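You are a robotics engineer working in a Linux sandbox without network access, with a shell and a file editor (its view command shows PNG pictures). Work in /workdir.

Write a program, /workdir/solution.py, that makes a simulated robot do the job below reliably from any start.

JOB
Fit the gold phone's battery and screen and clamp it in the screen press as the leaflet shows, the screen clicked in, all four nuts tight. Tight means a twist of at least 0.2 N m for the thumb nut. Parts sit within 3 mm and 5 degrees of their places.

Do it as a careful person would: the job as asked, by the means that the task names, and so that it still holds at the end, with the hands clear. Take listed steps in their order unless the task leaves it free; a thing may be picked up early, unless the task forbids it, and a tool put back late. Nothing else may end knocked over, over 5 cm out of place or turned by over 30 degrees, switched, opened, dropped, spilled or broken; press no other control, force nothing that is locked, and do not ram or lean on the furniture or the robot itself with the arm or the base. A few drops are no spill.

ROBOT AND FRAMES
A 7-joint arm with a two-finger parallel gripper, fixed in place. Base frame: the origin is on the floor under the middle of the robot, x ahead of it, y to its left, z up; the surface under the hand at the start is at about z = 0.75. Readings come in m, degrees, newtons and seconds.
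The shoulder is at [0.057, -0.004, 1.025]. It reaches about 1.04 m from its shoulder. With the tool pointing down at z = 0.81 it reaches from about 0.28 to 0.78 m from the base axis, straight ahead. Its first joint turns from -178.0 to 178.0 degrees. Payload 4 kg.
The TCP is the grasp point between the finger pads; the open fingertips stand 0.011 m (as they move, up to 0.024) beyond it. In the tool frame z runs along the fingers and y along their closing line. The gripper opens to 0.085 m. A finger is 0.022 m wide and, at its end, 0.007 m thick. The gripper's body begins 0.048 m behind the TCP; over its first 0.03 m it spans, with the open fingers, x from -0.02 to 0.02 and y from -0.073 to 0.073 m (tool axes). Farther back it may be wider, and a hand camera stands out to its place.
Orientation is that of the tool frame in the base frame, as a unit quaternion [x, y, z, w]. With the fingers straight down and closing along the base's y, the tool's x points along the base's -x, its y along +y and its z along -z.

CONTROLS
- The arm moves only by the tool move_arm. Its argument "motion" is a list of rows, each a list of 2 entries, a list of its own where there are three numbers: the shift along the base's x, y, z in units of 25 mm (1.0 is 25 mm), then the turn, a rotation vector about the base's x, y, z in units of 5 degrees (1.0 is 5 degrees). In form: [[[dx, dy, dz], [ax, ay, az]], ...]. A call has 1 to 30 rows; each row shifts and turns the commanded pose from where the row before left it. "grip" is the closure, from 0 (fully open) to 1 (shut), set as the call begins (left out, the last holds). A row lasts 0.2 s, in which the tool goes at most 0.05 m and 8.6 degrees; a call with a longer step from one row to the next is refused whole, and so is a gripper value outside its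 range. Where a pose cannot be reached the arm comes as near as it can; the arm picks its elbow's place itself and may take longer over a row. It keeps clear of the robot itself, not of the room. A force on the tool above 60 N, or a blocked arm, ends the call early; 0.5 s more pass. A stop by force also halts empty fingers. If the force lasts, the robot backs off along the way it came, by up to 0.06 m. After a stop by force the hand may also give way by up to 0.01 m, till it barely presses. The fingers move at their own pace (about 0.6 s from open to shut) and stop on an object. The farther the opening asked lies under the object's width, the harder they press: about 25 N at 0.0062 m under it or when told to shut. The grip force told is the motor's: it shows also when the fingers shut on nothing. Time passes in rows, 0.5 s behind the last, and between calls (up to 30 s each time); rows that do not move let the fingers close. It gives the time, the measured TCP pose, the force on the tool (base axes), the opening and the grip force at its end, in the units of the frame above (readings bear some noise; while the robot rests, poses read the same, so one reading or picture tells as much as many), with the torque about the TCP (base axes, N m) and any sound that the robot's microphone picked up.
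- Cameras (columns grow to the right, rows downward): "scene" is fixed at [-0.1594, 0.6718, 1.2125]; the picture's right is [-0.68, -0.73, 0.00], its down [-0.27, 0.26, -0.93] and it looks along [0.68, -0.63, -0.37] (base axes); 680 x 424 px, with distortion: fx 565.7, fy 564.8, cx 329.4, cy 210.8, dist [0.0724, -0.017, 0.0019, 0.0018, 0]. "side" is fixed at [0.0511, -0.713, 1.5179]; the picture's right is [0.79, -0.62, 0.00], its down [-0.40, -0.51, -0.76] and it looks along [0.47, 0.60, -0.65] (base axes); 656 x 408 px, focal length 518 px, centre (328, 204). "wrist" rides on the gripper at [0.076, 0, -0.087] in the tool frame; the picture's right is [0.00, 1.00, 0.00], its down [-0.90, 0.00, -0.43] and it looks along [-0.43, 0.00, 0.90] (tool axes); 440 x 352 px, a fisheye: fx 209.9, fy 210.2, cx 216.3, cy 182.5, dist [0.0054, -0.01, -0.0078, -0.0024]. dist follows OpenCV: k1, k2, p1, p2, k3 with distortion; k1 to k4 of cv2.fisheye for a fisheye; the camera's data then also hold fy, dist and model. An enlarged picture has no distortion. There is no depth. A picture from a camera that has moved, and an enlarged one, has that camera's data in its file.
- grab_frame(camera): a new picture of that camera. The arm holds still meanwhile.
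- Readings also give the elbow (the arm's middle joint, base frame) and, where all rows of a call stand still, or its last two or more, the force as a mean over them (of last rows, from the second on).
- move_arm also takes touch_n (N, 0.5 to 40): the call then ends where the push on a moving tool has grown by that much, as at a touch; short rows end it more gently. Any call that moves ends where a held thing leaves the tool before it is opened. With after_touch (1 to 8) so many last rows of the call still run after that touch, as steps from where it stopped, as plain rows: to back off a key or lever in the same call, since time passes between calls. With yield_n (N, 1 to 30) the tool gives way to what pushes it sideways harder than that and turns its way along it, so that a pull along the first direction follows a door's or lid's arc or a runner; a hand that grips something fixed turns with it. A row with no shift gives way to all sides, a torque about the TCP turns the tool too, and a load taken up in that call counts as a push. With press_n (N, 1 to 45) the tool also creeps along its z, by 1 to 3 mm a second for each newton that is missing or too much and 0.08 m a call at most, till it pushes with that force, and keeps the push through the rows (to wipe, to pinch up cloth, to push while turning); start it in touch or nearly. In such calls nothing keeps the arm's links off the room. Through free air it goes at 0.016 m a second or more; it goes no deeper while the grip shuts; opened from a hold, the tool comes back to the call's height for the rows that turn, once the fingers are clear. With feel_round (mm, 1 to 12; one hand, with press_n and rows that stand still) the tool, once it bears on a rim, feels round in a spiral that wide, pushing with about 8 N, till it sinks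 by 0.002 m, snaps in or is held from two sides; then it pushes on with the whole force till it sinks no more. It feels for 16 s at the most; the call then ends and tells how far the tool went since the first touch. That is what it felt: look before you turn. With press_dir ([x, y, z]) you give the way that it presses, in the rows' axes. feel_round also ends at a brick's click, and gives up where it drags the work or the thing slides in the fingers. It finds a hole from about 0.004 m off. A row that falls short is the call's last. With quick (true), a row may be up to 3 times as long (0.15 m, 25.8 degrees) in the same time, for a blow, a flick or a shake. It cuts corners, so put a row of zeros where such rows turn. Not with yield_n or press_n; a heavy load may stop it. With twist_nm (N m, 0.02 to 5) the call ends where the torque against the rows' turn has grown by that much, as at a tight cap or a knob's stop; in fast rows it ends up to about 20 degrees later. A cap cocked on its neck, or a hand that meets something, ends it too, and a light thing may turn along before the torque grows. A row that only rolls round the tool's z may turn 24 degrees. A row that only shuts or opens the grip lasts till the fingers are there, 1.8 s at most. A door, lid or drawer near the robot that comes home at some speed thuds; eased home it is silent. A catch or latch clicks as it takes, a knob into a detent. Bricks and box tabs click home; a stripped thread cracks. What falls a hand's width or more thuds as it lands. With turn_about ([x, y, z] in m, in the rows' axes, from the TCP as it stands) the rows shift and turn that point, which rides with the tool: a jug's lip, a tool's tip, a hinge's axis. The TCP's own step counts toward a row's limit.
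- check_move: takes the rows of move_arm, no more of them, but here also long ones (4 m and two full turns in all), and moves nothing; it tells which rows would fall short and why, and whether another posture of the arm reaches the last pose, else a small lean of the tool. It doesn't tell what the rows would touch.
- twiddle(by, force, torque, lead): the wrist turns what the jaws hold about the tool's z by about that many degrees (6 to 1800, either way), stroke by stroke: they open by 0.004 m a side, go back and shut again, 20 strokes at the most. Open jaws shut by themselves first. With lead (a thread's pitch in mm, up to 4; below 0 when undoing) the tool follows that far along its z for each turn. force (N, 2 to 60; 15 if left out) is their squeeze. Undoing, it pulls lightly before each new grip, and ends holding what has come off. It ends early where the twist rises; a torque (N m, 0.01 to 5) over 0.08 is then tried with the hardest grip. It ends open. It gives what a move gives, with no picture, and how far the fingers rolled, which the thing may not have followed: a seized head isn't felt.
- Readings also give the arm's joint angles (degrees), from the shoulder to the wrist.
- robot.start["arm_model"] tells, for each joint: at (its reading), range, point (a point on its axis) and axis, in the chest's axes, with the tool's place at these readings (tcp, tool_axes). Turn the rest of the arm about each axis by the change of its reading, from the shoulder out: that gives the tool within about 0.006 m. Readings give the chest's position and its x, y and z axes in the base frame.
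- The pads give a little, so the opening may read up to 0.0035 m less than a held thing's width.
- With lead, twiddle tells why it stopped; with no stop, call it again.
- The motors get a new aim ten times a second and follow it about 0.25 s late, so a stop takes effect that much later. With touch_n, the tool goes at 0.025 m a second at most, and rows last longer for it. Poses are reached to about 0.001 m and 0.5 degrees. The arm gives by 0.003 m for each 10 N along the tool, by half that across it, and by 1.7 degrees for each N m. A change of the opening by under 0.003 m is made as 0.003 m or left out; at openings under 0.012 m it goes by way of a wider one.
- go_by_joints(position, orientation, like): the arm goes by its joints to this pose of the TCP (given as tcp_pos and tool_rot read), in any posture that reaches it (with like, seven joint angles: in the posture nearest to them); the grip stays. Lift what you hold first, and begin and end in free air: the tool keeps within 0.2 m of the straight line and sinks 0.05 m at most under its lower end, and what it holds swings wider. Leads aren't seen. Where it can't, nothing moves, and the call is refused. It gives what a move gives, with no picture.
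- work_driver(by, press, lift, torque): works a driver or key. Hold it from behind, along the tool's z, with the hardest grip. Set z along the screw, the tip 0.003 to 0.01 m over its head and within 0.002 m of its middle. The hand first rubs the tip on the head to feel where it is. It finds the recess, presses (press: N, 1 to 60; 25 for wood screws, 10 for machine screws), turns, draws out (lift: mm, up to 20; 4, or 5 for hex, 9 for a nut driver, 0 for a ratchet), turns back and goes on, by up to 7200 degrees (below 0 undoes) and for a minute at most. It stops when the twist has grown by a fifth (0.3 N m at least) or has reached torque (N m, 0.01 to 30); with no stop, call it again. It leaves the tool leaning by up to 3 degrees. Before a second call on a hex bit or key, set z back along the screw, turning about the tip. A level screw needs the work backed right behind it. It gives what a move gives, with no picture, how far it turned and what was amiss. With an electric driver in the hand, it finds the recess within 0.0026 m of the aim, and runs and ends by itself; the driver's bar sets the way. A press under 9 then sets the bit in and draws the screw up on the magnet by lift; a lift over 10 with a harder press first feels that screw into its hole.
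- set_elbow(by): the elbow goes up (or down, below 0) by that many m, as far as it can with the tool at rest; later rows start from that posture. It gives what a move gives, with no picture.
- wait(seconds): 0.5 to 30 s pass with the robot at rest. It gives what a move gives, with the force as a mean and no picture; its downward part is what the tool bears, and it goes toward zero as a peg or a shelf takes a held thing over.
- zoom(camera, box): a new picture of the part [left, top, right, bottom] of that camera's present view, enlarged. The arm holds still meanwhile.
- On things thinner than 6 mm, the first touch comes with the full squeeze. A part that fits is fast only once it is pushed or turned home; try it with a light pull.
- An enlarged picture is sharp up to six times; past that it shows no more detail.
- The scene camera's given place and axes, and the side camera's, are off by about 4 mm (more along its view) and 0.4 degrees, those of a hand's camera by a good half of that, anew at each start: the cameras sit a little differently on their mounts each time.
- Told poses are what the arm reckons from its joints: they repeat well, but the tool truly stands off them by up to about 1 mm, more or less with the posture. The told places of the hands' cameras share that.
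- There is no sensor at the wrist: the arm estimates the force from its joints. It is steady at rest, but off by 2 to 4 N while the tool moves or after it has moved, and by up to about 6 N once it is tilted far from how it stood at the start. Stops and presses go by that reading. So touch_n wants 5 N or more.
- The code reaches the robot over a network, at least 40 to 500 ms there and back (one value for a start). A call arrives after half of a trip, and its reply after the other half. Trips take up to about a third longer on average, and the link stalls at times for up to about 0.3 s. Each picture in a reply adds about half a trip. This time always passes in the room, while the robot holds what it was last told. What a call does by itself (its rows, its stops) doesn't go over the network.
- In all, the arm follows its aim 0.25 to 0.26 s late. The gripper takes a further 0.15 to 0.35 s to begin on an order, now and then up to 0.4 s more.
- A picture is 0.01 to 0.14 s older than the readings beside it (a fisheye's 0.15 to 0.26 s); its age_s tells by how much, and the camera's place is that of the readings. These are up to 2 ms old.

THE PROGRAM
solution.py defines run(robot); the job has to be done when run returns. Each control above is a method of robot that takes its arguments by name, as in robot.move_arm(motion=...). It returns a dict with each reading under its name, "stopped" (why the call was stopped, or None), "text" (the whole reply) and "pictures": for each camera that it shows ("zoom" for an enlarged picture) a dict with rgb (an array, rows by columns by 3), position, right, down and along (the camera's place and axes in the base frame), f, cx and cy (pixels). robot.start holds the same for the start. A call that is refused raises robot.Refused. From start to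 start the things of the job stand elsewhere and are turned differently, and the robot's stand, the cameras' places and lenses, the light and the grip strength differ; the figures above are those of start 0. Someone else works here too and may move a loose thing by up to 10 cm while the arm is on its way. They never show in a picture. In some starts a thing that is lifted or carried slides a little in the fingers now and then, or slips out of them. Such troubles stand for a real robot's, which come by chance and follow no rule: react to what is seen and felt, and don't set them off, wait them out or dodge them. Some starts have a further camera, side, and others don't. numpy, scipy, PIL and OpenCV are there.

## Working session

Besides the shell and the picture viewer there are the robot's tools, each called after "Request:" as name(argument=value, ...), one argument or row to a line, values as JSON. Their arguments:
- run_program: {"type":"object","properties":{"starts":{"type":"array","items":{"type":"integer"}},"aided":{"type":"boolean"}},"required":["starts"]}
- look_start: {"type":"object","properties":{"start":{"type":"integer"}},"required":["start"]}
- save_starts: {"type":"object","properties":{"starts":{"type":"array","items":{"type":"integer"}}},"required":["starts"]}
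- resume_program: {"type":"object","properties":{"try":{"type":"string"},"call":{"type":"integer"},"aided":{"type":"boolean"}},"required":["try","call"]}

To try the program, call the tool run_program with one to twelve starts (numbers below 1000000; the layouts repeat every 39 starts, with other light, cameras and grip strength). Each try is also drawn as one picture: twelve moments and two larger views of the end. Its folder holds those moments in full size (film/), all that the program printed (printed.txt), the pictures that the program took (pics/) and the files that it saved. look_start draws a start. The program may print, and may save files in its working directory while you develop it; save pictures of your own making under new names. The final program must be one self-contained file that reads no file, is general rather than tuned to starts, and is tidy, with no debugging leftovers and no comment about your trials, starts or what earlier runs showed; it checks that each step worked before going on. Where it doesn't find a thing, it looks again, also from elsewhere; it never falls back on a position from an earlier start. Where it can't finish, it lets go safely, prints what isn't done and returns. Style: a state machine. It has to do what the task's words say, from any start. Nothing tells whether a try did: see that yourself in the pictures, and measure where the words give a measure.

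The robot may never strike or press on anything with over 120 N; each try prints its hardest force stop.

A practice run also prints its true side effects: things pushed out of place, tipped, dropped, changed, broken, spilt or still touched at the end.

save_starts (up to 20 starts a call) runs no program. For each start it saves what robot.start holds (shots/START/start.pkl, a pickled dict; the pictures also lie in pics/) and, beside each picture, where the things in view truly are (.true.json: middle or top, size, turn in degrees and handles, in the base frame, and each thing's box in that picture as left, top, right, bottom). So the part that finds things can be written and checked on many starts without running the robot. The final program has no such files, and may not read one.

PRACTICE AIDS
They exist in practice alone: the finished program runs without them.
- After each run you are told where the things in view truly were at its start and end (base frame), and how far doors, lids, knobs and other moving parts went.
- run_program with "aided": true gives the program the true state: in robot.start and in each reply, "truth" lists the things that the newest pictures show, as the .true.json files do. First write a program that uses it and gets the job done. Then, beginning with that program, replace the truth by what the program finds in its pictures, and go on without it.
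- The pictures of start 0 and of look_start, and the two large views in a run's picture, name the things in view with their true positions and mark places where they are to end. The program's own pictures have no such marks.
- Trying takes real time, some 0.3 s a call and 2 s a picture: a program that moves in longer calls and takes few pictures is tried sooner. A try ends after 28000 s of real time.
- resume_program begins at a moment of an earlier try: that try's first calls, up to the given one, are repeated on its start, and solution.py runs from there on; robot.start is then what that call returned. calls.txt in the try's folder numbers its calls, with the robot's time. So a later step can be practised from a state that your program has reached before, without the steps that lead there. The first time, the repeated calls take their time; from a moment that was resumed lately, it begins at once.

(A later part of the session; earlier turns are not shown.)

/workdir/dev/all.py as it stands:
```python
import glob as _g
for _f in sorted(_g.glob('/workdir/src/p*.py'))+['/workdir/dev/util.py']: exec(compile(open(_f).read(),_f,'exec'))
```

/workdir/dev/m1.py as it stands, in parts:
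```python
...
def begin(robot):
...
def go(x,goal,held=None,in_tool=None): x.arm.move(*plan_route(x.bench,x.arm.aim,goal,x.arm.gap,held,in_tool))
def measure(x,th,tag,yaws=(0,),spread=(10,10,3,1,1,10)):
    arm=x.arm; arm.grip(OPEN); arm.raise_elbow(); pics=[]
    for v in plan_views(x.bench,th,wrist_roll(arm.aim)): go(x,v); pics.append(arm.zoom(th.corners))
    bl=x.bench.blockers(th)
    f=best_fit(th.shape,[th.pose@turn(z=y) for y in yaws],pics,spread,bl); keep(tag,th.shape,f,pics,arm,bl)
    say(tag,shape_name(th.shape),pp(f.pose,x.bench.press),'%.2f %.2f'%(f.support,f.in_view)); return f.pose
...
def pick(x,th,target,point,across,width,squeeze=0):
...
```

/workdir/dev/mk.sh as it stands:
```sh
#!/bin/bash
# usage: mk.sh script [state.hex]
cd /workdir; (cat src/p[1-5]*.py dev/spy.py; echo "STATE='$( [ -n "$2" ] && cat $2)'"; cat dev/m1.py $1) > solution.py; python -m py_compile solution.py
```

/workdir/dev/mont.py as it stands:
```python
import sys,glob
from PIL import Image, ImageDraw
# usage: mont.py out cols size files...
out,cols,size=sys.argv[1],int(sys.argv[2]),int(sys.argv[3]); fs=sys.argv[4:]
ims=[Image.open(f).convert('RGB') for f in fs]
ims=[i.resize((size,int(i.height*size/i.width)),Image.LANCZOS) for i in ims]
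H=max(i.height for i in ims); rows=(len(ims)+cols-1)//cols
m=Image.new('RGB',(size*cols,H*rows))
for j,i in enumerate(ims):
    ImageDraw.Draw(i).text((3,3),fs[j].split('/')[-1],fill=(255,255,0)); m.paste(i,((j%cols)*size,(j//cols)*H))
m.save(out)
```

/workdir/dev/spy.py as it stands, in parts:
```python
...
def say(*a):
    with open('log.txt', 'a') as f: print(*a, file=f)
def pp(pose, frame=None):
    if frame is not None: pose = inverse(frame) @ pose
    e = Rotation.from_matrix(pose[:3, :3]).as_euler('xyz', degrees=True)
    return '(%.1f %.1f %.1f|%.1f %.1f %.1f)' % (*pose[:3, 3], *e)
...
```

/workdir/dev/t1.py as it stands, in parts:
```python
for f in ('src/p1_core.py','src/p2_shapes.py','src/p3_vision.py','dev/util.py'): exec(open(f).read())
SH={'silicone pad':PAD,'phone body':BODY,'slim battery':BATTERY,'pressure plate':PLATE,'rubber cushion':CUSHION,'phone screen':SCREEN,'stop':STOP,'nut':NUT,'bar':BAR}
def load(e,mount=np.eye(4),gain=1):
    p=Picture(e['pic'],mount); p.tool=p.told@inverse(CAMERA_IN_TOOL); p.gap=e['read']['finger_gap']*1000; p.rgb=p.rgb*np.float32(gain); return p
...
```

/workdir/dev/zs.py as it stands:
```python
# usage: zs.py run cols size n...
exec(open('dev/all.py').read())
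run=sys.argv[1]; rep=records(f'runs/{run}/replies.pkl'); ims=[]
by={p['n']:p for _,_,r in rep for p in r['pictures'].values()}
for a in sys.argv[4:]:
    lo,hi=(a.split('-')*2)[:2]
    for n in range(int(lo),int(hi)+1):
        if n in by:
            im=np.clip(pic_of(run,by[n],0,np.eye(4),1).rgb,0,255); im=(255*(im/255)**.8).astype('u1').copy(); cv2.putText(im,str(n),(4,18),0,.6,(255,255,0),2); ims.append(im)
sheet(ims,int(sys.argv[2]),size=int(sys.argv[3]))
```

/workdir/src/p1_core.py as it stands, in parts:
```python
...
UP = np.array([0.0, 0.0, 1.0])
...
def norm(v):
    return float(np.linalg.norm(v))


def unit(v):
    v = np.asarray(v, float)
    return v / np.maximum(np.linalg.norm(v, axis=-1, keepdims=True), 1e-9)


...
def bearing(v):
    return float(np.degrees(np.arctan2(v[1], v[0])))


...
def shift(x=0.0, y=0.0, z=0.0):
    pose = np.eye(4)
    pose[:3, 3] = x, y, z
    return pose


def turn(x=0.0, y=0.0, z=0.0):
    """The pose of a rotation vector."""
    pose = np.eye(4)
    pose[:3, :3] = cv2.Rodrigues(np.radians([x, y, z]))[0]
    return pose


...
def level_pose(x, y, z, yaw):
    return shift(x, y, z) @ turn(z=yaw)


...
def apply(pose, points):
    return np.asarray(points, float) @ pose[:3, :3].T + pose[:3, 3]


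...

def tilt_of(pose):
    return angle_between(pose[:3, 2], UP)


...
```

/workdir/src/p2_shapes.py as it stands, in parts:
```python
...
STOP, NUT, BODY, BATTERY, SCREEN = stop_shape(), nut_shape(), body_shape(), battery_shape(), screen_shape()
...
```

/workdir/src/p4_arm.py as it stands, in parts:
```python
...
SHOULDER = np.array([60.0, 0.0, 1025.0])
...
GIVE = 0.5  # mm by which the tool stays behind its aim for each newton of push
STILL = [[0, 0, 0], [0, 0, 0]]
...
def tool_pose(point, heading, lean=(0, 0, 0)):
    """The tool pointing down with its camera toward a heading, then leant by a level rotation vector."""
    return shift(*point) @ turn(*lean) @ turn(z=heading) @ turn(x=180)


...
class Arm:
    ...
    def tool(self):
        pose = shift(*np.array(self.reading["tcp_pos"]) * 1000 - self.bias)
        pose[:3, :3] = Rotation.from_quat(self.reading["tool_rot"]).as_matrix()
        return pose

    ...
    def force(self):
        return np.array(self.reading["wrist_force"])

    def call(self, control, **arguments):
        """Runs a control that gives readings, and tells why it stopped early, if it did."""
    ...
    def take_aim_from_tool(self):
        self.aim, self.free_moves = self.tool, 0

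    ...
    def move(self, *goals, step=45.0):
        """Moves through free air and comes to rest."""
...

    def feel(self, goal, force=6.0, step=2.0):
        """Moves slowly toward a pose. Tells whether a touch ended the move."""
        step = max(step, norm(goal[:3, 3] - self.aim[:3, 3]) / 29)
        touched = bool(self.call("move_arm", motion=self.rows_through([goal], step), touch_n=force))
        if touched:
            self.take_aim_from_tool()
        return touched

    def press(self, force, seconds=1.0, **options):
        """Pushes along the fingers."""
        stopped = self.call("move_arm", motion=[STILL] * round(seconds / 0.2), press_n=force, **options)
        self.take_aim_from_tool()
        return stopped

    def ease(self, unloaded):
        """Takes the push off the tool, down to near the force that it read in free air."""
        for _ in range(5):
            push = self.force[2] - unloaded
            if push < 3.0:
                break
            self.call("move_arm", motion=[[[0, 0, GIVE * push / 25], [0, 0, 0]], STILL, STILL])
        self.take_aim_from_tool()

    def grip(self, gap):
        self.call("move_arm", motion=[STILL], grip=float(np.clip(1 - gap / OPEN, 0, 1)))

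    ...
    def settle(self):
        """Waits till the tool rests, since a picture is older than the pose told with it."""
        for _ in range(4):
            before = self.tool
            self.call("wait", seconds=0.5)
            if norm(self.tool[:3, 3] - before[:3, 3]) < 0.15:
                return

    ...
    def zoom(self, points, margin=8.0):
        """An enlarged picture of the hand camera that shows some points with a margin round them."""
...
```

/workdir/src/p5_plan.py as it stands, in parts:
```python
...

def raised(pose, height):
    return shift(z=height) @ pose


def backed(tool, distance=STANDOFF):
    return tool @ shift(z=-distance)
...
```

```bash
cd /workdir
python - <<'EOF'
s=open('src/p4_arm.py').read()
s=s.replace('''    def feel(self,''','''    def align(self, goal, tolerance=0.3):
        """Hops over a pose till the tool rests level with it, for the joints stick in very small moves."""
        self.move(goal, step=12)
        for attempt in range(8):
            self.settle()
            miss = (self.tool - goal)[:2, 3]
            if norm(miss) < tolerance + 0.03 * attempt:
                return
            self.aim = shift(*(self.tool - self.aim)[:2, 3] / 2) @ self.aim
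            self.move(raised(goal, 4), raised(goal, 4), goal)

    def feel(self,''')
open('src/p4_arm.py','w').write(s)
s=open('src/p5_plan.py').read()
r='''def raised(pose, height):
    return shift(z=height) @ pose


'''
s=s.replace(r,''); open('src/p5_plan.py','w').write(s)
s=open('src/p1_core.py').read(); s=s.replace('def tilt_of',r+'def tilt_of'); open('src/p1_core.py','w').write(s)
EOF
cat > dev/m1d.py <<'EOF'
def run(robot):
    which={0.4568:0,0.4222:1,0.3875:2,0.5399:3}[min((0.4568,0.4222,0.3875,0.5399),key=lambda v:abs(v-robot.start['tcp_pos'][0]))]
    x=begin(robot); arm=x.arm; b=x.bench; P=b.press
    body,th=[[t for t in b.loose if t.shape is sh][0] for sh in (BODY,SCREEN)]
    for t in (body,th): t.pose=measure(x,t,'loose',spread=(10,10,3,.1,.1,10)); t.pose=level_pose(*t.pose[:2,3],761,bearing(t.pose[:3,0]))
    target=body.pose@shift(0,[0,0.3,0.6,1.0][which],7.5); sh=SCREEN
    seat=pick(x,th,target,(0,0,[0,0.6,0,0][which]),90,55)
    x.robot.frame=b.press=body.pose
    arm.align(raised(seat,3),0.2); arm.feel(raised(seat,-6),6,1.0); arm.zoom(th.corners); arm.grip(61); arm.move(raised(arm.aim,60))
    measure(x,th,'fitted',spread=(5,5,3,3,3,5))
    for px in (0,38,-38):
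        arm.grip(30); t=tool_pose(apply(target,(px,0,sh.height+23.5)),bearing(-P[:3,1]))
        go(x,raised(t,30)); arm.move(raised(t,5),step=15); arm.settle(); f0=arm.force[2]; arm.heard=''; arm.feel(raised(t,-8),6,1.0)
        for f in (8,16,24,32,42): arm.press(f,1.0)
        if 'click' not in arm.heard and px==0: arm.ease(f0); arm.press(30,1.0,feel_round=2)
        arm.ease(f0); arm.move(raised(arm.aim,30))
        if px<=0: arm.move(raised(arm.aim,30)); measure(x,th,'pressed',spread=(5,5,3,3,3,5))
EOF
dev/mk.sh dev/m1d.py
```

```text
(no output)
```

Request:
run_program(
  starts=[0,1,2,3],
  aided=true,
)

```text
start 0: the program ran to its end; ended at 230 s after 158 calls; force stops 0; side effects: none; picture: runs/013_start0/film.png
truly, at the start (base frame, m): corner stop middle [0.489, 0.321, 0.765], turned 130.0 degrees; corner stop middle [0.417, -0.015, 0.762], turned 16.0 degrees; corner stop middle [0.683, 0.056, 0.762], turned -142.0 degrees; corner stop middle [0.475, 0.016, 0.762], turned -90.0 degrees; silicone pad middle [0.506, 0.185, 0.763], turned -90.0 degrees; phone body middle [0.594, 0.185, 0.765], turned -90.0 degrees; slim battery middle [0.676, 0.185, 0.763], turned -90.0 degrees; rubber cushion middle [0.522, -0.23, 0.764], turned -90.0 degrees; pressure plate middle [0.61, -0.23, 0.765], turned -90.0 degrees; clamp bar middle [0.406, -0.353, 0.759], turned -134.0 degrees; clamp bar middle [0.712, -0.385, 0.758], turned -129.0 degrees; phone screen middle [0.436, -0.23, 0.762], turned -90.0 degrees; thumb nut middle [0.579, 0.341, 0.758], turned -51.0 degrees; thumb nut middle [0.476, -0.074, 0.758], turned 59.0 degrees; thumb nut middle [0.379, 0.318, 0.758], turned 15.0 degrees; thumb nut middle [0.65, 0.256, 0.761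], turned 176.0 degrees
truly, at the end (base frame, m): corner stop middle [0.489, 0.321, 0.765], turned 130.0 degrees; corner stop middle [0.417, -0.015, 0.762], turned 16.0 degrees; corner stop middle [0.683, 0.056, 0.762], turned -142.0 degrees; corner stop middle [0.475, 0.016, 0.762], turned -90.0 degrees; silicone pad middle [0.507, 0.185, 0.763], turned -90.0 degrees; phone body middle [0.638, 0.187, 0.765], turned -92.0 degrees; slim battery middle [0.684, 0.185, 0.763], turned -92.0 degrees; rubber cushion middle [0.522, -0.23, 0.764], turned -90.0 degrees; pressure plate middle [0.61, -0.23, 0.765], turned -90.0 degrees; clamp bar middle [0.406, -0.353, 0.759], turned -134.0 degrees; clamp bar middle [0.712, -0.385, 0.758], turned -129.0 degrees; phone screen middle [0.638, 0.187, 0.77], turned -90.0 degrees; thumb nut middle [0.579, 0.341, 0.758], turned -51.0 degrees; thumb nut middle [0.476, -0.074, 0.758], turned 59.0 degrees; thumb nut middle [0.379, 0.318, 0.758], turned 15.0 degrees; thumb nut middle [0.654, 0.26, 0.761], turned -172.0 degrees

start 1: the program crashed; ended at 89 s after 52 calls; force stops 0; side effects: none; picture: runs/013_start1/film.png
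truly, at the start (base frame, m): corner stop middle [0.49, 0.227, 0.765], turned 0.0 degrees; corner stop middle [0.444, 0.02, 0.762], turned -25.0 degrees; corner stop middle [0.621, -0.055, 0.762], turned 43.0 degrees; corner stop middle [0.344, 0.092, 0.765], turned -101.0 degrees; silicone pad middle [0.456, 0.135, 0.763], turned -90.0 degrees; phone body middle [0.544, 0.135, 0.765], turned -90.0 degrees; slim battery middle [0.626, 0.135, 0.763], turned -90.0 degrees; rubber cushion middle [0.472, -0.28, 0.764], turned -90.0 degrees; pressure plate middle [0.56, -0.28, 0.765], turned -90.0 degrees; clamp bar middle [0.408, -0.078, 0.756], turned 161.0 degrees; clamp bar middle [0.623, -0.401, 0.759], turned -111.0 degrees; phone screen middle [0.386, -0.28, 0.762], turned -90.0 degrees; thumb nut middle [0.575, 0.237, 0.761], turned 114.0 degrees; thumb nut middle [0.347, 0.022, 0.758], turned 164.0 degrees; thumb nut middle [0.615, 0.018, 0.758], turned -150.0 degrees; thumb nut middle [0.539, 0.039, 0.758], turned -171.0 degrees
truly, at the end (base frame, m): corner stop middle [0.49, 0.227, 0.765], turned 0.0 degrees; corner stop middle [0.444, 0.02, 0.762], turned -25.0 degrees; corner stop middle [0.621, -0.055, 0.762], turned 43.0 degrees; corner stop middle [0.344, 0.092, 0.765], turned -101.0 degrees; silicone pad middle [0.456, 0.135, 0.763], turned -90.0 degrees; phone body middle [0.544, 0.135, 0.765], turned -90.0 degrees; slim battery middle [0.626, 0.135, 0.763], turned -90.0 degrees; rubber cushion middle [0.472, -0.28, 0.764], turned -90.0 degrees; pressure plate middle [0.56, -0.28, 0.765], turned -90.0 degrees; clamp bar middle [0.408, -0.078, 0.756], turned 161.0 degrees; clamp bar middle [0.623, -0.401, 0.759], turned -111.0 degrees; phone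 screen middle [0.512, 0.119, 0.769], turned -90.0 degrees; thumb nut middle [0.575, 0.237, 0.761], turned 114.0 degrees; thumb nut middle [0.347, 0.022, 0.758], turned 164.0 degrees; thumb nut middle [0.615, 0.018, 0.758], turned -150.0 degrees; thumb nut middle [0.539, 0.039, 0.758], turned -171.0 degrees
Traceback (most recent call last):
  File "solution.py", line 1053, in run
    seat=pick(x,th,target,(0,0,[0,0.6,0,0][which]),90,55)
  File "solution.py", line 1042, in pick
    hover=raised(target@G,x.bench.press[2,3]+(60 if th.shape is not STOP else 30)-target[2,3]); go(x,hover,th,in_tool)
                                                                                                ~~^^^^^^^^^^^^^^^^^^^^
  File "solution.py", line 1019, in go
    def go(x,goal,held=None,in_tool=None): x.arm.move(*plan_route(x.bench,x.arm.aim,goal,x.arm.gap,held,in_tool))
                                           ~~~~~~~~~~^^^^^^^^^^^^^^^^^^^^^^^^^^^^^^^^^^^^^^^^^^^^^^^^^^^^^^^^^^^^
  File "solution.py", line 730, in move
    raise Trouble(f"a move was stopped: {stopped}")
<run_path>.Trouble: a move was stopped: stopped in row 12: the held thing left the tool; the commanded pose is now the measured one

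start 2: the program ran to its end; ended at 214 s after 142 calls; force stops 0; side effects: none; picture: runs/013_start2/film.png
truly, at the start (base frame, m): corner stop middle [0.467, -0.119, 0.762], turned 97.0 degrees; corner stop middle [0.548, -0.096, 0.762], turned 33.0 degrees; corner stop middle [0.433, 0.116, 0.762], turned -1.0 degrees; corner stop middle [0.5, -0.247, 0.762], turned -114.0 degrees; silicone pad middle [0.556, 0.035, 0.763], turned -90.0 degrees; phone body middle [0.644, 0.035, 0.765], turned -90.0 degrees; slim battery middle [0.726, 0.035, 0.763], turned -90.0 degrees; rubber cushion middle [0.556, -0.371, 0.764], turned -87.0 degrees; pressure plate middle [0.644, -0.366, 0.765], turned -87.0 degrees; clamp bar middle [0.702, -0.501, 0.759], turned -49.0 degrees; clamp bar middle [0.708, -0.338, 0.759], turned 12.0 degrees; phone screen middle [0.47, -0.375, 0.762], turned -87.0 degrees; thumb nut middle [0.421, 0.04, 0.758], turned 151.0 degrees; thumb nut middle [0.428, 0.171, 0.758], turned -39.0 degrees; thumb nut middle [0.8, 0.111, 0.758], turned -74.0 degrees; thumb nut middle [0.554, 0.182, 0.76], turned 118.0 degrees
truly, at the end (base frame, m): corner stop middle [0.467, -0.119, 0.762], turned 97.0 degrees; corner stop middle [0.548, -0.096, 0.762], turned 33.0 degrees; corner stop middle [0.433, 0.116, 0.762], turned -1.0 degrees; corner stop middle [0.5, -0.247, 0.762], turned -114.0 degrees; silicone pad middle [0.557, 0.035, 0.763], turned -90.0 degrees; phone body middle [0.653, 0.035, 0.765], turned -90.0 degrees; slim battery middle [0.727, 0.035, 0.763], turned -90.0 degrees; rubber cushion middle [0.534, -0.372, 0.764], turned -87.0 degrees; pressure plate middle [0.619, -0.367, 0.765], turned -86.0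 degrees; clamp bar middle [0.679, -0.501, 0.759], turned -50.0 degrees; clamp bar middle [0.685, -0.339, 0.759], turned 12.0 degrees; phone screen middle [0.684, 0.01, 0.769], turned -59.0 degrees; thumb nut middle [0.421, 0.04, 0.758], turned 151.0 degrees; thumb nut middle [0.428, 0.171, 0.758], turned -39.0 degrees; thumb nut middle [0.8, 0.111, 0.758], turned -74.0 degrees; thumb nut middle [0.554, 0.182, 0.76], turned 120.0 degrees

start 3: the program ran to its end; ended at 204 s after 136 calls; force stops 0; side effects: none; picture: runs/013_start3/film.png
truly, at the start (base frame, m): corner stop middle [0.437, -0.146, 0.762], turned -137.0 degrees; corner stop middle [0.393, -0.024, 0.765], turned 11.0 degrees; corner stop middle [0.477, -0.21, 0.762], turned -59.0 degrees; corner stop middle [0.401, -0.236, 0.762], turned -89.0 degrees; silicone pad middle [0.495, 0.039, 0.763], turned -89.0 degrees; phone body middle [0.583, 0.04, 0.765], turned -89.0 degrees; slim battery middle [0.665, 0.041, 0.763], turned -89.0 degrees; rubber cushion middle [0.522, -0.38, 0.764], turned -90.0 degrees; pressure plate middle [0.61, -0.38, 0.765], turned -90.0 degrees; clamp bar middle [0.489, -0.538, 0.758], turned 165.0 degrees; clamp bar middle [0.685, -0.526, 0.759], turned -142.0 degrees; phone screen middle [0.436, -0.38, 0.762], turned -90.0 degrees; thumb nut middle [0.688, -0.106, 0.758], turned -4.0 degrees; thumb nut middle [0.415, -0.073, 0.758], turned 74.0 degrees; thumb nut middle [0.682, 0.175, 0.761], turned -72.0 degrees; thumb nut middle [0.578, -0.062, 0.758], turned 0.0 degrees
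truly, at the end (base frame, m): corner stop middle [0.437, -0.146, 0.762], turned -137.0 degrees; corner stop middle [0.395, -0.024, 0.765], turned 11.0 degrees; corner stop middle [0.477, -0.21, 0.762], turned -59.0 degrees; corner stop middle [0.401, -0.236, 0.762], turned -89.0 degrees; silicone pad middle [0.497, 0.039, 0.763], turned -89.0 degrees; phone body middle [0.592, 0.042, 0.765], turned -89.0 degrees; slim battery middle [0.667, 0.042, 0.763], turned -89.0 degrees; rubber cushion middle [0.522, -0.38, 0.764], turned -90.0 degrees; pressure plate middle [0.61, -0.38, 0.765], turned -90.0 degrees; clamp bar middle [0.489, -0.538, 0.758], turned 165.0 degrees; clamp bar middle [0.685, -0.526, 0.759], turned -142.0 degrees; phone screen middle [0.592, 0.042, 0.768], turned -89.0 degrees; thumb nut middle [0.688, -0.106, 0.758], turned -4.0 degrees; thumb nut middle [0.415, -0.073, 0.758], turned 74.0 degrees; thumb nut middle [0.684, 0.175, 0.761], turned -72.0 degrees; thumb nut middle [0.578, -0.062, 0.758], turned 0.0 degrees
```

```bash
cd /workdir; for s in 0 1 2 3; do echo == $s; grep -v -E "zoom|grab|wait" runs/013_start$s/log.txt | grep -E "press_n=(8|42|30)|touch_n|^(fit|pre|held|loose)|STOP|\['" | sed 's/move_arm motion=//; s/ q3=.* q7=[-0-9]*//; s/Tz[-0-9.]* //' | cut -c1-220 | head -16; done
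```

```text
== 0
loose BODY (210.1 -11.0 -2.1|0.1 0.1 0.0) 0.88 1.00
loose SCREEN (-205.1 147.2 -2.3|-0.1 -0.1 0.0) 0.94 1.00
held (-0.8 -0.2 1.7|1.8 0.2 -0.1) 0.98 0.90
held (-0.4 0.4 -0.0|0.2 0.2 -0.1) 0.59 0.92
#82 10 touch_n=6 t109.7 (0.4 0.3 33.7|0.5 0.0 179.8) F[0.4, -0.4, 3.2] g0.0/15.3 STOP:stopped in row 6: TOUCH 
fitted SCREEN (0.2 -0.8 7.6|-2.7 -0.1 -0.5) 0.22 0.90
#102 13 touch_n=6 t133.6 (0.2 0.2 31.2|0.1 -0.1 -89.8) F[-0.9, -0.9, 3.2] g30.5/0.4 STOP:stopped in row 10: TOUCH 
#103 5 press_n=8 t135.2 (0.3 0.2 30.9|-0.0 -0.2 -89.8) F[-2.2, -1.3, 7.3] g30.5/0.1  
#107 5 press_n=42 t142.4 (1.6 -2.5 23.2|0.7 -0.6 -90.0) F[-2.8, -0.9, 4.2] g33.3/0.0 STOP:stopped in row 5: the held thing left the tool 
#109 5 press_n=30 feel_round=2 t161.3 (1.9 -2.5 23.9|0.5 -1.1 -90.2) F[0.5, -2.3, 8.3] g32.8/1.6  ['the tool went since the first touch: [-0.0002, 0.0004, -0.0001]']
pressed SCREEN (1.6 -1.5 8.6|0.7 -0.2 -0.4) 0.19 1.00
#126 13 touch_n=6 t185.2 (37.5 0.1 23.9|0.1 -0.2 -90.0) F[0.6, 0.1, 0.4] g30.5/0.1  
#127 5 press_n=8 t186.8 (38.2 -0.4 23.5|-0.1 -0.2 -90.0) F[-2.4, -0.6, 8.6] g30.8/0.6  
#131 5 press_n=42 t193.7 (38.5 -0.4 23.0|-1.0 -0.3 -90.1) F[-14.1, -5.2, 42.0] g31.9/6.3  
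#132 3 t195.1 (38.7 0.3 23.6|-0.3 0.0 -89.7) F[-1.1, -0.5, 3.3] g29.1/0.0 STOP:stopped in row 3: the held thing left the tool 
#140 13 touch_n=6 t205.6 (-38.3 0.1 31.3|-0.1 0.2 -90.3) F[-1.2, 0.3, 0.6] g29.1/0.2 STOP:stopped in row 11: TOUCH 
== 1
loose BODY (209.6 -10.9 -1.6|0.0 0.0 0.0) 0.81 1.00
loose SCREEN (-204.9 147.1 -1.9|0.1 -0.1 -0.0) 0.94 1.00
#52 13 t88.6 (209.4 -11.6 87.0|-0.1 -0.2 -179.9) F[-0.1, 0.7, 0.5] g0.0/6.9 STOP:stopped in row 12: the held thing left the tool 
== 2
#32 set_elbow by=0.3 t45.3 (-39.7 10.9 152.7|0.1 -24.9 163.0) F[-2.2, -1.3, -0.6] g85.0/0.0  ['out of reach, approached as far as the arm can: row 1']
loose BODY (210.4 -10.8 -2.2|0.1 0.1 0.0) 0.89 1.00
loose SCREEN (-200.3 163.2 -2.2|-0.0 -0.1 3.1) 0.97 1.00
held (4.5 4.5 -4.5|0.2 0.4 0.1) 0.24 0.59
held (0.7 1.3 -4.1|0.2 -0.0 1.2) 0.15 0.62
#62 9 touch_n=6 t88.4 (-0.7 0.2 31.5|0.3 -0.2 179.9) F[-3.0, -0.3, 1.4] g2.3/22.3 STOP:stopped in row 9: TOUCH 
fitted SCREEN (-0.5 -1.9 15.8|-2.1 1.2 0.0) 0.37 1.00
#81 14 touch_n=6 t111.8 (-0.0 -0.4 33.3|-0.1 -0.2 -90.1) F[-1.2, -0.2, 3.1] g30.0/0.1 STOP:stopped in row 11: TOUCH 
#82 5 press_n=8 t113.4 (-0.1 0.1 32.9|-0.2 -0.3 -90.1) F[-1.7, 0.3, 7.4] g30.0/0.1  
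#86 5 press_n=42 t120.9 (-0.5 -5.1 30.2|0.1 -1.9 -90.2) F[-9.9, -1.9, 41.8] g33.1/11.7  
#87 3 t122.9 (1.1 -1.5 32.7|0.2 -0.8 -90.1) F[-1.8, 0.3, 2.4] g29.6/0.1 STOP:stopped in row 3: the held thing left the tool 
#88 5 press_n=30 feel_round=2 t140.1 (0.3 -1.3 31.1|0.2 -1.1 -88.7) F[-0.5, -0.2, 8.1] g30.4/1.0  ['the tool went since the first touch: [-0.0009, -0.0007, -0.0016]']
pressed SCREEN (-4.3 0.6 12.3|-15.3 -0.5 -0.5) 0.23 0.72
#106 13 touch_n=6 t163.4 (38.6 0.4 30.9|-0.2 0.2 -89.9) F[-0.8, -0.9, 2.8] g30.4/0.0 STOP:stopped in row 11: TOUCH 
#107 5 press_n=8 t165.1 (38.4 0.0 30.4|-0.3 0.0 -89.9) F[-1.8, -0.3, 7.7] g30.4/0.4  
#111 5 press_n=42 t172.9 (49.8 -5.4 15.7|1.1 -1.1 -89.7) F[-3.2, 1.3, 6.5] g55.4/3.0 STOP:stopped in row 5: the held thing left the tool 
== 3
#30 set_elbow by=0.3 t44.0 (-35.6 20.4 152.1|-0.1 -24.9 161.8) F[1.0, 0.6, 1.1] g85.1/0.1  ['out of reach, approached as far as the arm can: row 1']
loose BODY (215.1 0.3 -2.1|0.1 0.0 0.7) 0.87 1.00
loose SCREEN (-205.3 146.9 -2.0|-0.0 -0.0 0.0) 0.95 1.00
held (0.3 0.2 1.6|1.2 0.2 -0.0) 0.97 0.89
held (0.8 0.7 -0.1|0.0 0.2 0.0) 0.59 0.89
#60 9 touch_n=6 t85.0 (-0.6 0.6 28.2|0.0 0.0 179.8) F[1.1, -1.0, 2.1] g54.8/25.5 STOP:stopped in row 7: TOUCH 
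fitted SCREEN (-0.1 0.6 8.8|0.1 -0.2 0.2) 0.89 1.00
#79 13 touch_n=6 t107.6 (-0.1 0.1 33.6|-0.0 0.1 -90.8) F[2.4, -0.1, 1.4] g29.6/0.2 STOP:stopped in row 9: TOUCH 
#80 5 press_n=8 t109.2 (0.1 -0.1 33.3|0.0 -0.2 -90.8) F[1.4, -0.2, 8.7] g30.0/0.4  
#82 5 press_n=24 t112.5 (0.2 -0.3 31.7|-0.1 -0.3 -90.8) F[-4.3, 0.0, 24.1] g31.1/2.9  ['heard: snap']
#84 5 press_n=42 t117.2 (0.3 -3.4 32.2|-0.1 -0.7 -90.7) F[-7.2, -0.5, 43.0] g26.3/15.4  
#85 3 t118.5 (0.6 -1.0 32.7|0.1 -0.2 -90.8) F[1.8, 0.7, 2.3] g29.2/0.0 STOP:stopped in row 2: the held thing left the tool 
#86 5 press_n=30 feel_round=2 t135.7 (0.4 0.0 32.3|0.0 -0.6 -91.8) F[3.5, -0.5, 8.4] g29.2/0.0  ['the tool went since the first touch: [-0.001, -0.0002, -0.0001]']
pressed SCREEN (0.5 -2.2 8.1|0.4 0.4 0.1) 0.87 0.99
#105 14 touch_n=6 t160.0 (38.6 1.1 32.6|0.0 0.1 -90.7) F[0.3, -0.4, 1.1] g29.6/0.0 STOP:stopped in row 12: TOUCH 
#106 5 press_n=8 t161.6 (38.7 0.8 32.4|0.0 0.0 -90.8) F[-1.5, -0.7, 7.5] g29.6/0.1  
```

```bash
cd /workdir && f(){ grep -v -E "zoom|grab|wait" runs/013_start$1/log.txt | grep -A$3 -B$2 "grip=1.0" | sed 's/move_arm motion=//; s/ q3=.* q7=[-0-9]*//; s/Tz[-0-9.]* //' | cut -c1-150; echo; }; f 0 1 17; f 1 1 2; f 2 2 2; f 3 1 2; grep -h zoom runs/013_start2/log.txt | cut -d' ' -f1 | paste -s;  grep -h zoom runs/013_start0/log.txt | cut -d' ' -f1 | paste -s; rm -f pics/a.png; python dev/zs.py 013_start2 4 440 44-75; cp pics/a.png pics/b.png;  python dev/zs.py 013_start0 4 440 48-95; python dev/mont.py pics/a.png 1 1500 pics/b.png pics/a.png
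```

```text
#49 5 t66.8 (-205.0 148.2 16.7|0.0 0.2 -179.9) F[-1.2, 0.1, 1.2] g69.2/0.0  
#50 1 grip=1.0 t68.5 (-204.8 147.9 16.9|0.2 0.2 -179.9) F[-2.0, -0.6, 3.1] g55.2/24.4  
expected (-0.4 -0.7 -0.0|0.2 0.2 -0.1)
#51 5 t70.1 (-204.5 147.6 61.2|0.1 0.2 -179.9) F[-0.8, -0.2, 0.8] g55.2/24.6  
#52 13 t73.4 (210.4 -10.7 79.2|0.1 0.2 -179.9) F[-0.6, -2.0, 0.1] g55.2/24.2  
held (-0.8 -0.2 1.7|1.8 0.2 -0.1) 0.98 0.90
held (-0.4 0.4 -0.0|0.2 0.2 -0.1) 0.59 0.92
seat tool (210.4 -11.0 24.4|-0.0 0.0 -180.0)
#56 6 t77.8 (0.3 0.8 30.0|-0.2 -0.1 -179.9) F[-0.7, -0.9, -0.2] g55.2/24.2  
#59 4 t81.4 (0.6 -0.5 30.0|-0.2 -0.2 -179.9) F[-3.8, -0.1, 0.5] g55.2/24.6  
#63 4 t86.2 (0.1 -0.2 30.5|-0.2 -0.2 -179.9) F[-1.4, -0.6, 1.5] g55.2/24.7  
#65 4 t88.7 (0.1 0.3 30.1|-0.2 -0.2 -179.9) F[0.2, -1.5, 1.1] g55.2/24.0  
#67 4 t91.2 (1.0 -0.1 30.5|-0.2 -0.2 -179.9) F[-0.4, 0.0, 0.5] g54.9/24.4  
#70 4 t94.8 (0.3 0.4 30.5|0.1 0.2 -179.9) F[-0.2, -1.4, 1.0] g54.9/24.6  
#74 4 t99.5 (0.4 -0.4 33.6|0.2 -0.1 179.8) F[-1.4, -2.1, 4.1] g0.0/15.1  
#77 4 t103.2 (0.4 -0.2 33.6|0.2 -0.1 179.8) F[-2.0, -2.3, 5.5] g0.0/15.4  
#81 4 t107.9 (0.6 0.3 33.4|0.4 -0.1 179.8) F[-0.9, -0.9, 7.0] g0.0/15.3  
#82 10 touch_n=6 t109.7 (0.4 0.3 33.7|0.5 0.0 179.8) F[0.4, -0.4, 3.2] g0.0/15.3 STOP:stopped in row 6: TOUCH 
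#86 1 grip=0.28 t113.8 (0.4 0.7 33.1|0.0 -0.3 179.8) F[-1.0, 0.0, 0.8] g60.8/0.1  

#49 5 t81.1 (-205.5 147.2 17.4|-0.0 0.2 179.8) F[1.8, 0.5, 1.1] g69.2/0.0  
#50 1 grip=1.0 t83.1 (-205.7 146.8 17.9|-0.0 0.2 179.8) F[1.6, 0.6, 3.7] g54.8/38.6  
expected (0.7 0.3 -0.6|0.0 0.2 0.2)
#51 5 t85.1 (-205.3 147.1 62.1|-0.0 0.2 179.8) F[1.6, 0.0, -1.3] g54.8/38.5  

#52 13 t72.2 (-200.2 164.3 59.0|0.0 0.2 -177.0) F[-0.1, 0.8, 2.0] g69.0/0.0  
#53 5 t73.8 (-200.8 164.2 16.7|0.0 0.2 -176.9) F[-1.1, -0.3, 1.8] g69.0/0.0  
#54 1 grip=1.0 t75.5 (-201.5 163.1 20.6|0.2 -0.0 -176.7) F[-1.0, -0.1, 6.7] g2.3/22.3  
expected (1.2 0.1 -4.1|0.2 -0.0 -0.2)
#55 5 t77.1 (-200.0 163.8 61.6|0.0 0.2 -176.7) F[-1.1, -1.2, 0.6] g2.3/21.9  

#50 5 t69.6 (-205.6 147.3 16.5|-0.0 0.2 180.0) F[0.3, 0.0, 0.9] g69.2/0.0  
#51 1 grip=1.0 t71.3 (-205.6 147.3 16.7|-0.0 0.2 180.0) F[0.5, -0.1, 0.5] g54.8/25.7  
expected (0.2 -0.3 -0.1|0.0 0.2 0.0)
#52 5 t73.0 (-205.5 147.9 61.4|-0.0 0.2 180.0) F[0.2, 0.4, 1.1] g54.8/26.0  

#10	#14	#18	#22	#26	#30	#37	#41	#46	#50	#59	#64	#71	#75	#96	#100	#138	#142
#10	#14	#18	#22	#26	#30	#34	#38	#42	#46	#55	#85	#92	#96	#117	#120	#154	#158
```

View /workdir/pics/a.png

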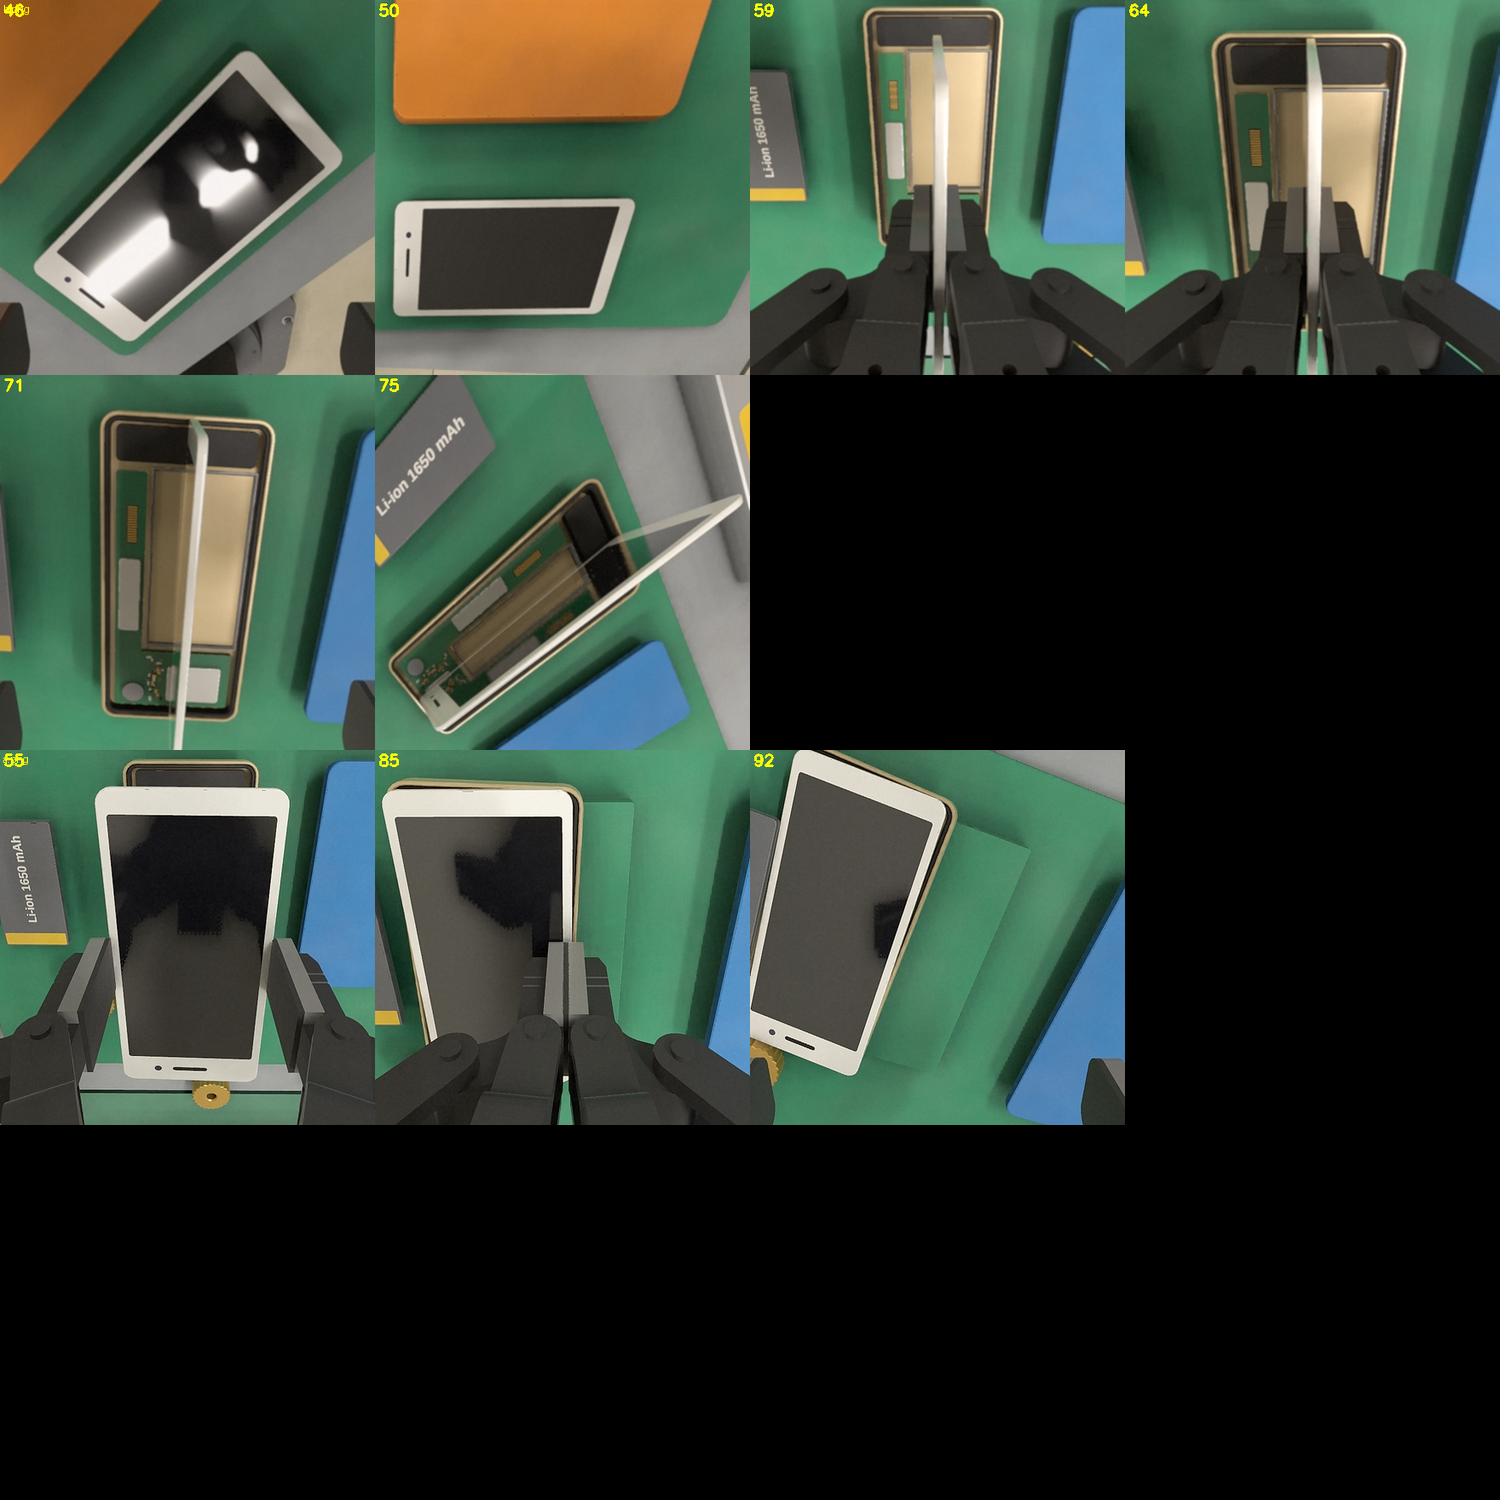

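```bash
cd /workdir
python - <<'EOF'
s=open('src/p4_arm.py').read()
a=s.index('    def ease('); b=s.index('    def grip(')
s=s[:a]+'''    def load(self, force, unloaded):
        """Makes the push straight down and this strong, given the force that is read in free air."""
        inward = unit((SHOULDER - self.tool[:3, 3]) * (1, 1, 0))
        for _ in range(6):
            excess = self.force - unloaded - force * UP
            if abs(excess[2]) < 2.0 and norm(excess[:2]) < 3.5:
                break
            step = GIVE * (excess * (0.6, 0.6, 1) - inward * excess[2] * 0.3)
            self.call("move_arm", motion=[[(step / 50).tolist(), [0, 0, 0]]] * 2 + [STILL] * 2)
        self.take_aim_from_tool()

'''+s[b:]
open('src/p4_arm.py','w').write(s)
EOF
cat > dev/m1d.py <<'EOF'
def run(robot):
    X0=(0.4568,0.4222,0.3875,0.5399,0.4883,0.3922); which=int(np.argmin(np.abs(np.array(X0)-robot.start['tcp_pos'][0])))
    x=begin(robot); arm=x.arm; b=x.bench; P=b.press
    body,th=[[t for t in b.loose if t.shape is sh][0] for sh in (BODY,SCREEN)]
    for t in (body,th): t.pose=measure(x,t,'loose',spread=(10,10,3,.1,.1,10)); t.pose=level_pose(*t.pose[:2,3],761,bearing(t.pose[:3,0]))
    target=body.pose@shift(*[(0,0),(0,-.6),(0,1.0),(0,-1.3),(1.2,0),(0,1.8)][which],7.5); sh=SCREEN
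    seat=pick(x,th,target,(0,0,[-2,-2,-2,-3,-1,-3][which]),90,55,3)
    x.robot.frame=b.press=body.pose
    arm.align(raised(seat,6),0.2); arm.feel(raised(seat,-6),6,1.0); arm.zoom(th.corners); arm.grip(61); arm.move(raised(arm.aim,60))
    measure(x,th,'fitted',spread=(5,5,3,3,3,5))
    arm.grip(24); t=tool_pose(apply(target,(0,0,sh.height+23.9)),bearing(-P[:3,1]))
    go(x,raised(t,30)); arm.move(raised(t,5),step=15); arm.settle(); f0=arm.force; arm.heard=''; arm.feel(raised(t,-8),6,1.0)
    for k in range(2):
        for f in (8,12,16,20,24,28):
            arm.load(f,f0); say('load',f,arm.force-f0,pp(arm.tool@turn(x=180),b.press),'snap' in arm.heard)
            if 'snap' in arm.heard: break
        arm.load(3,f0)
        if 'snap' in arm.heard or k: break
        goal=arm.tool[:3,3]+(body.pose-target)[:3,3]*(1,1,0)
        for i in range(12):
            e=(goal-arm.tool[:3,3])*(1,1,0); say('rub',e,arm.force-f0)
            if norm(e)<.3: break
            arm.call('move_arm',motion=[[(unit(e)*.7/25).tolist(),[0,0,0]],STILL])
    arm.load(1,f0); arm.move(raised(arm.aim,60)); measure(x,th,'pressed',spread=(5,5,3,3,3,5))
EOF
dev/mk.sh dev/m1d.py
```

```text
(no output)
```

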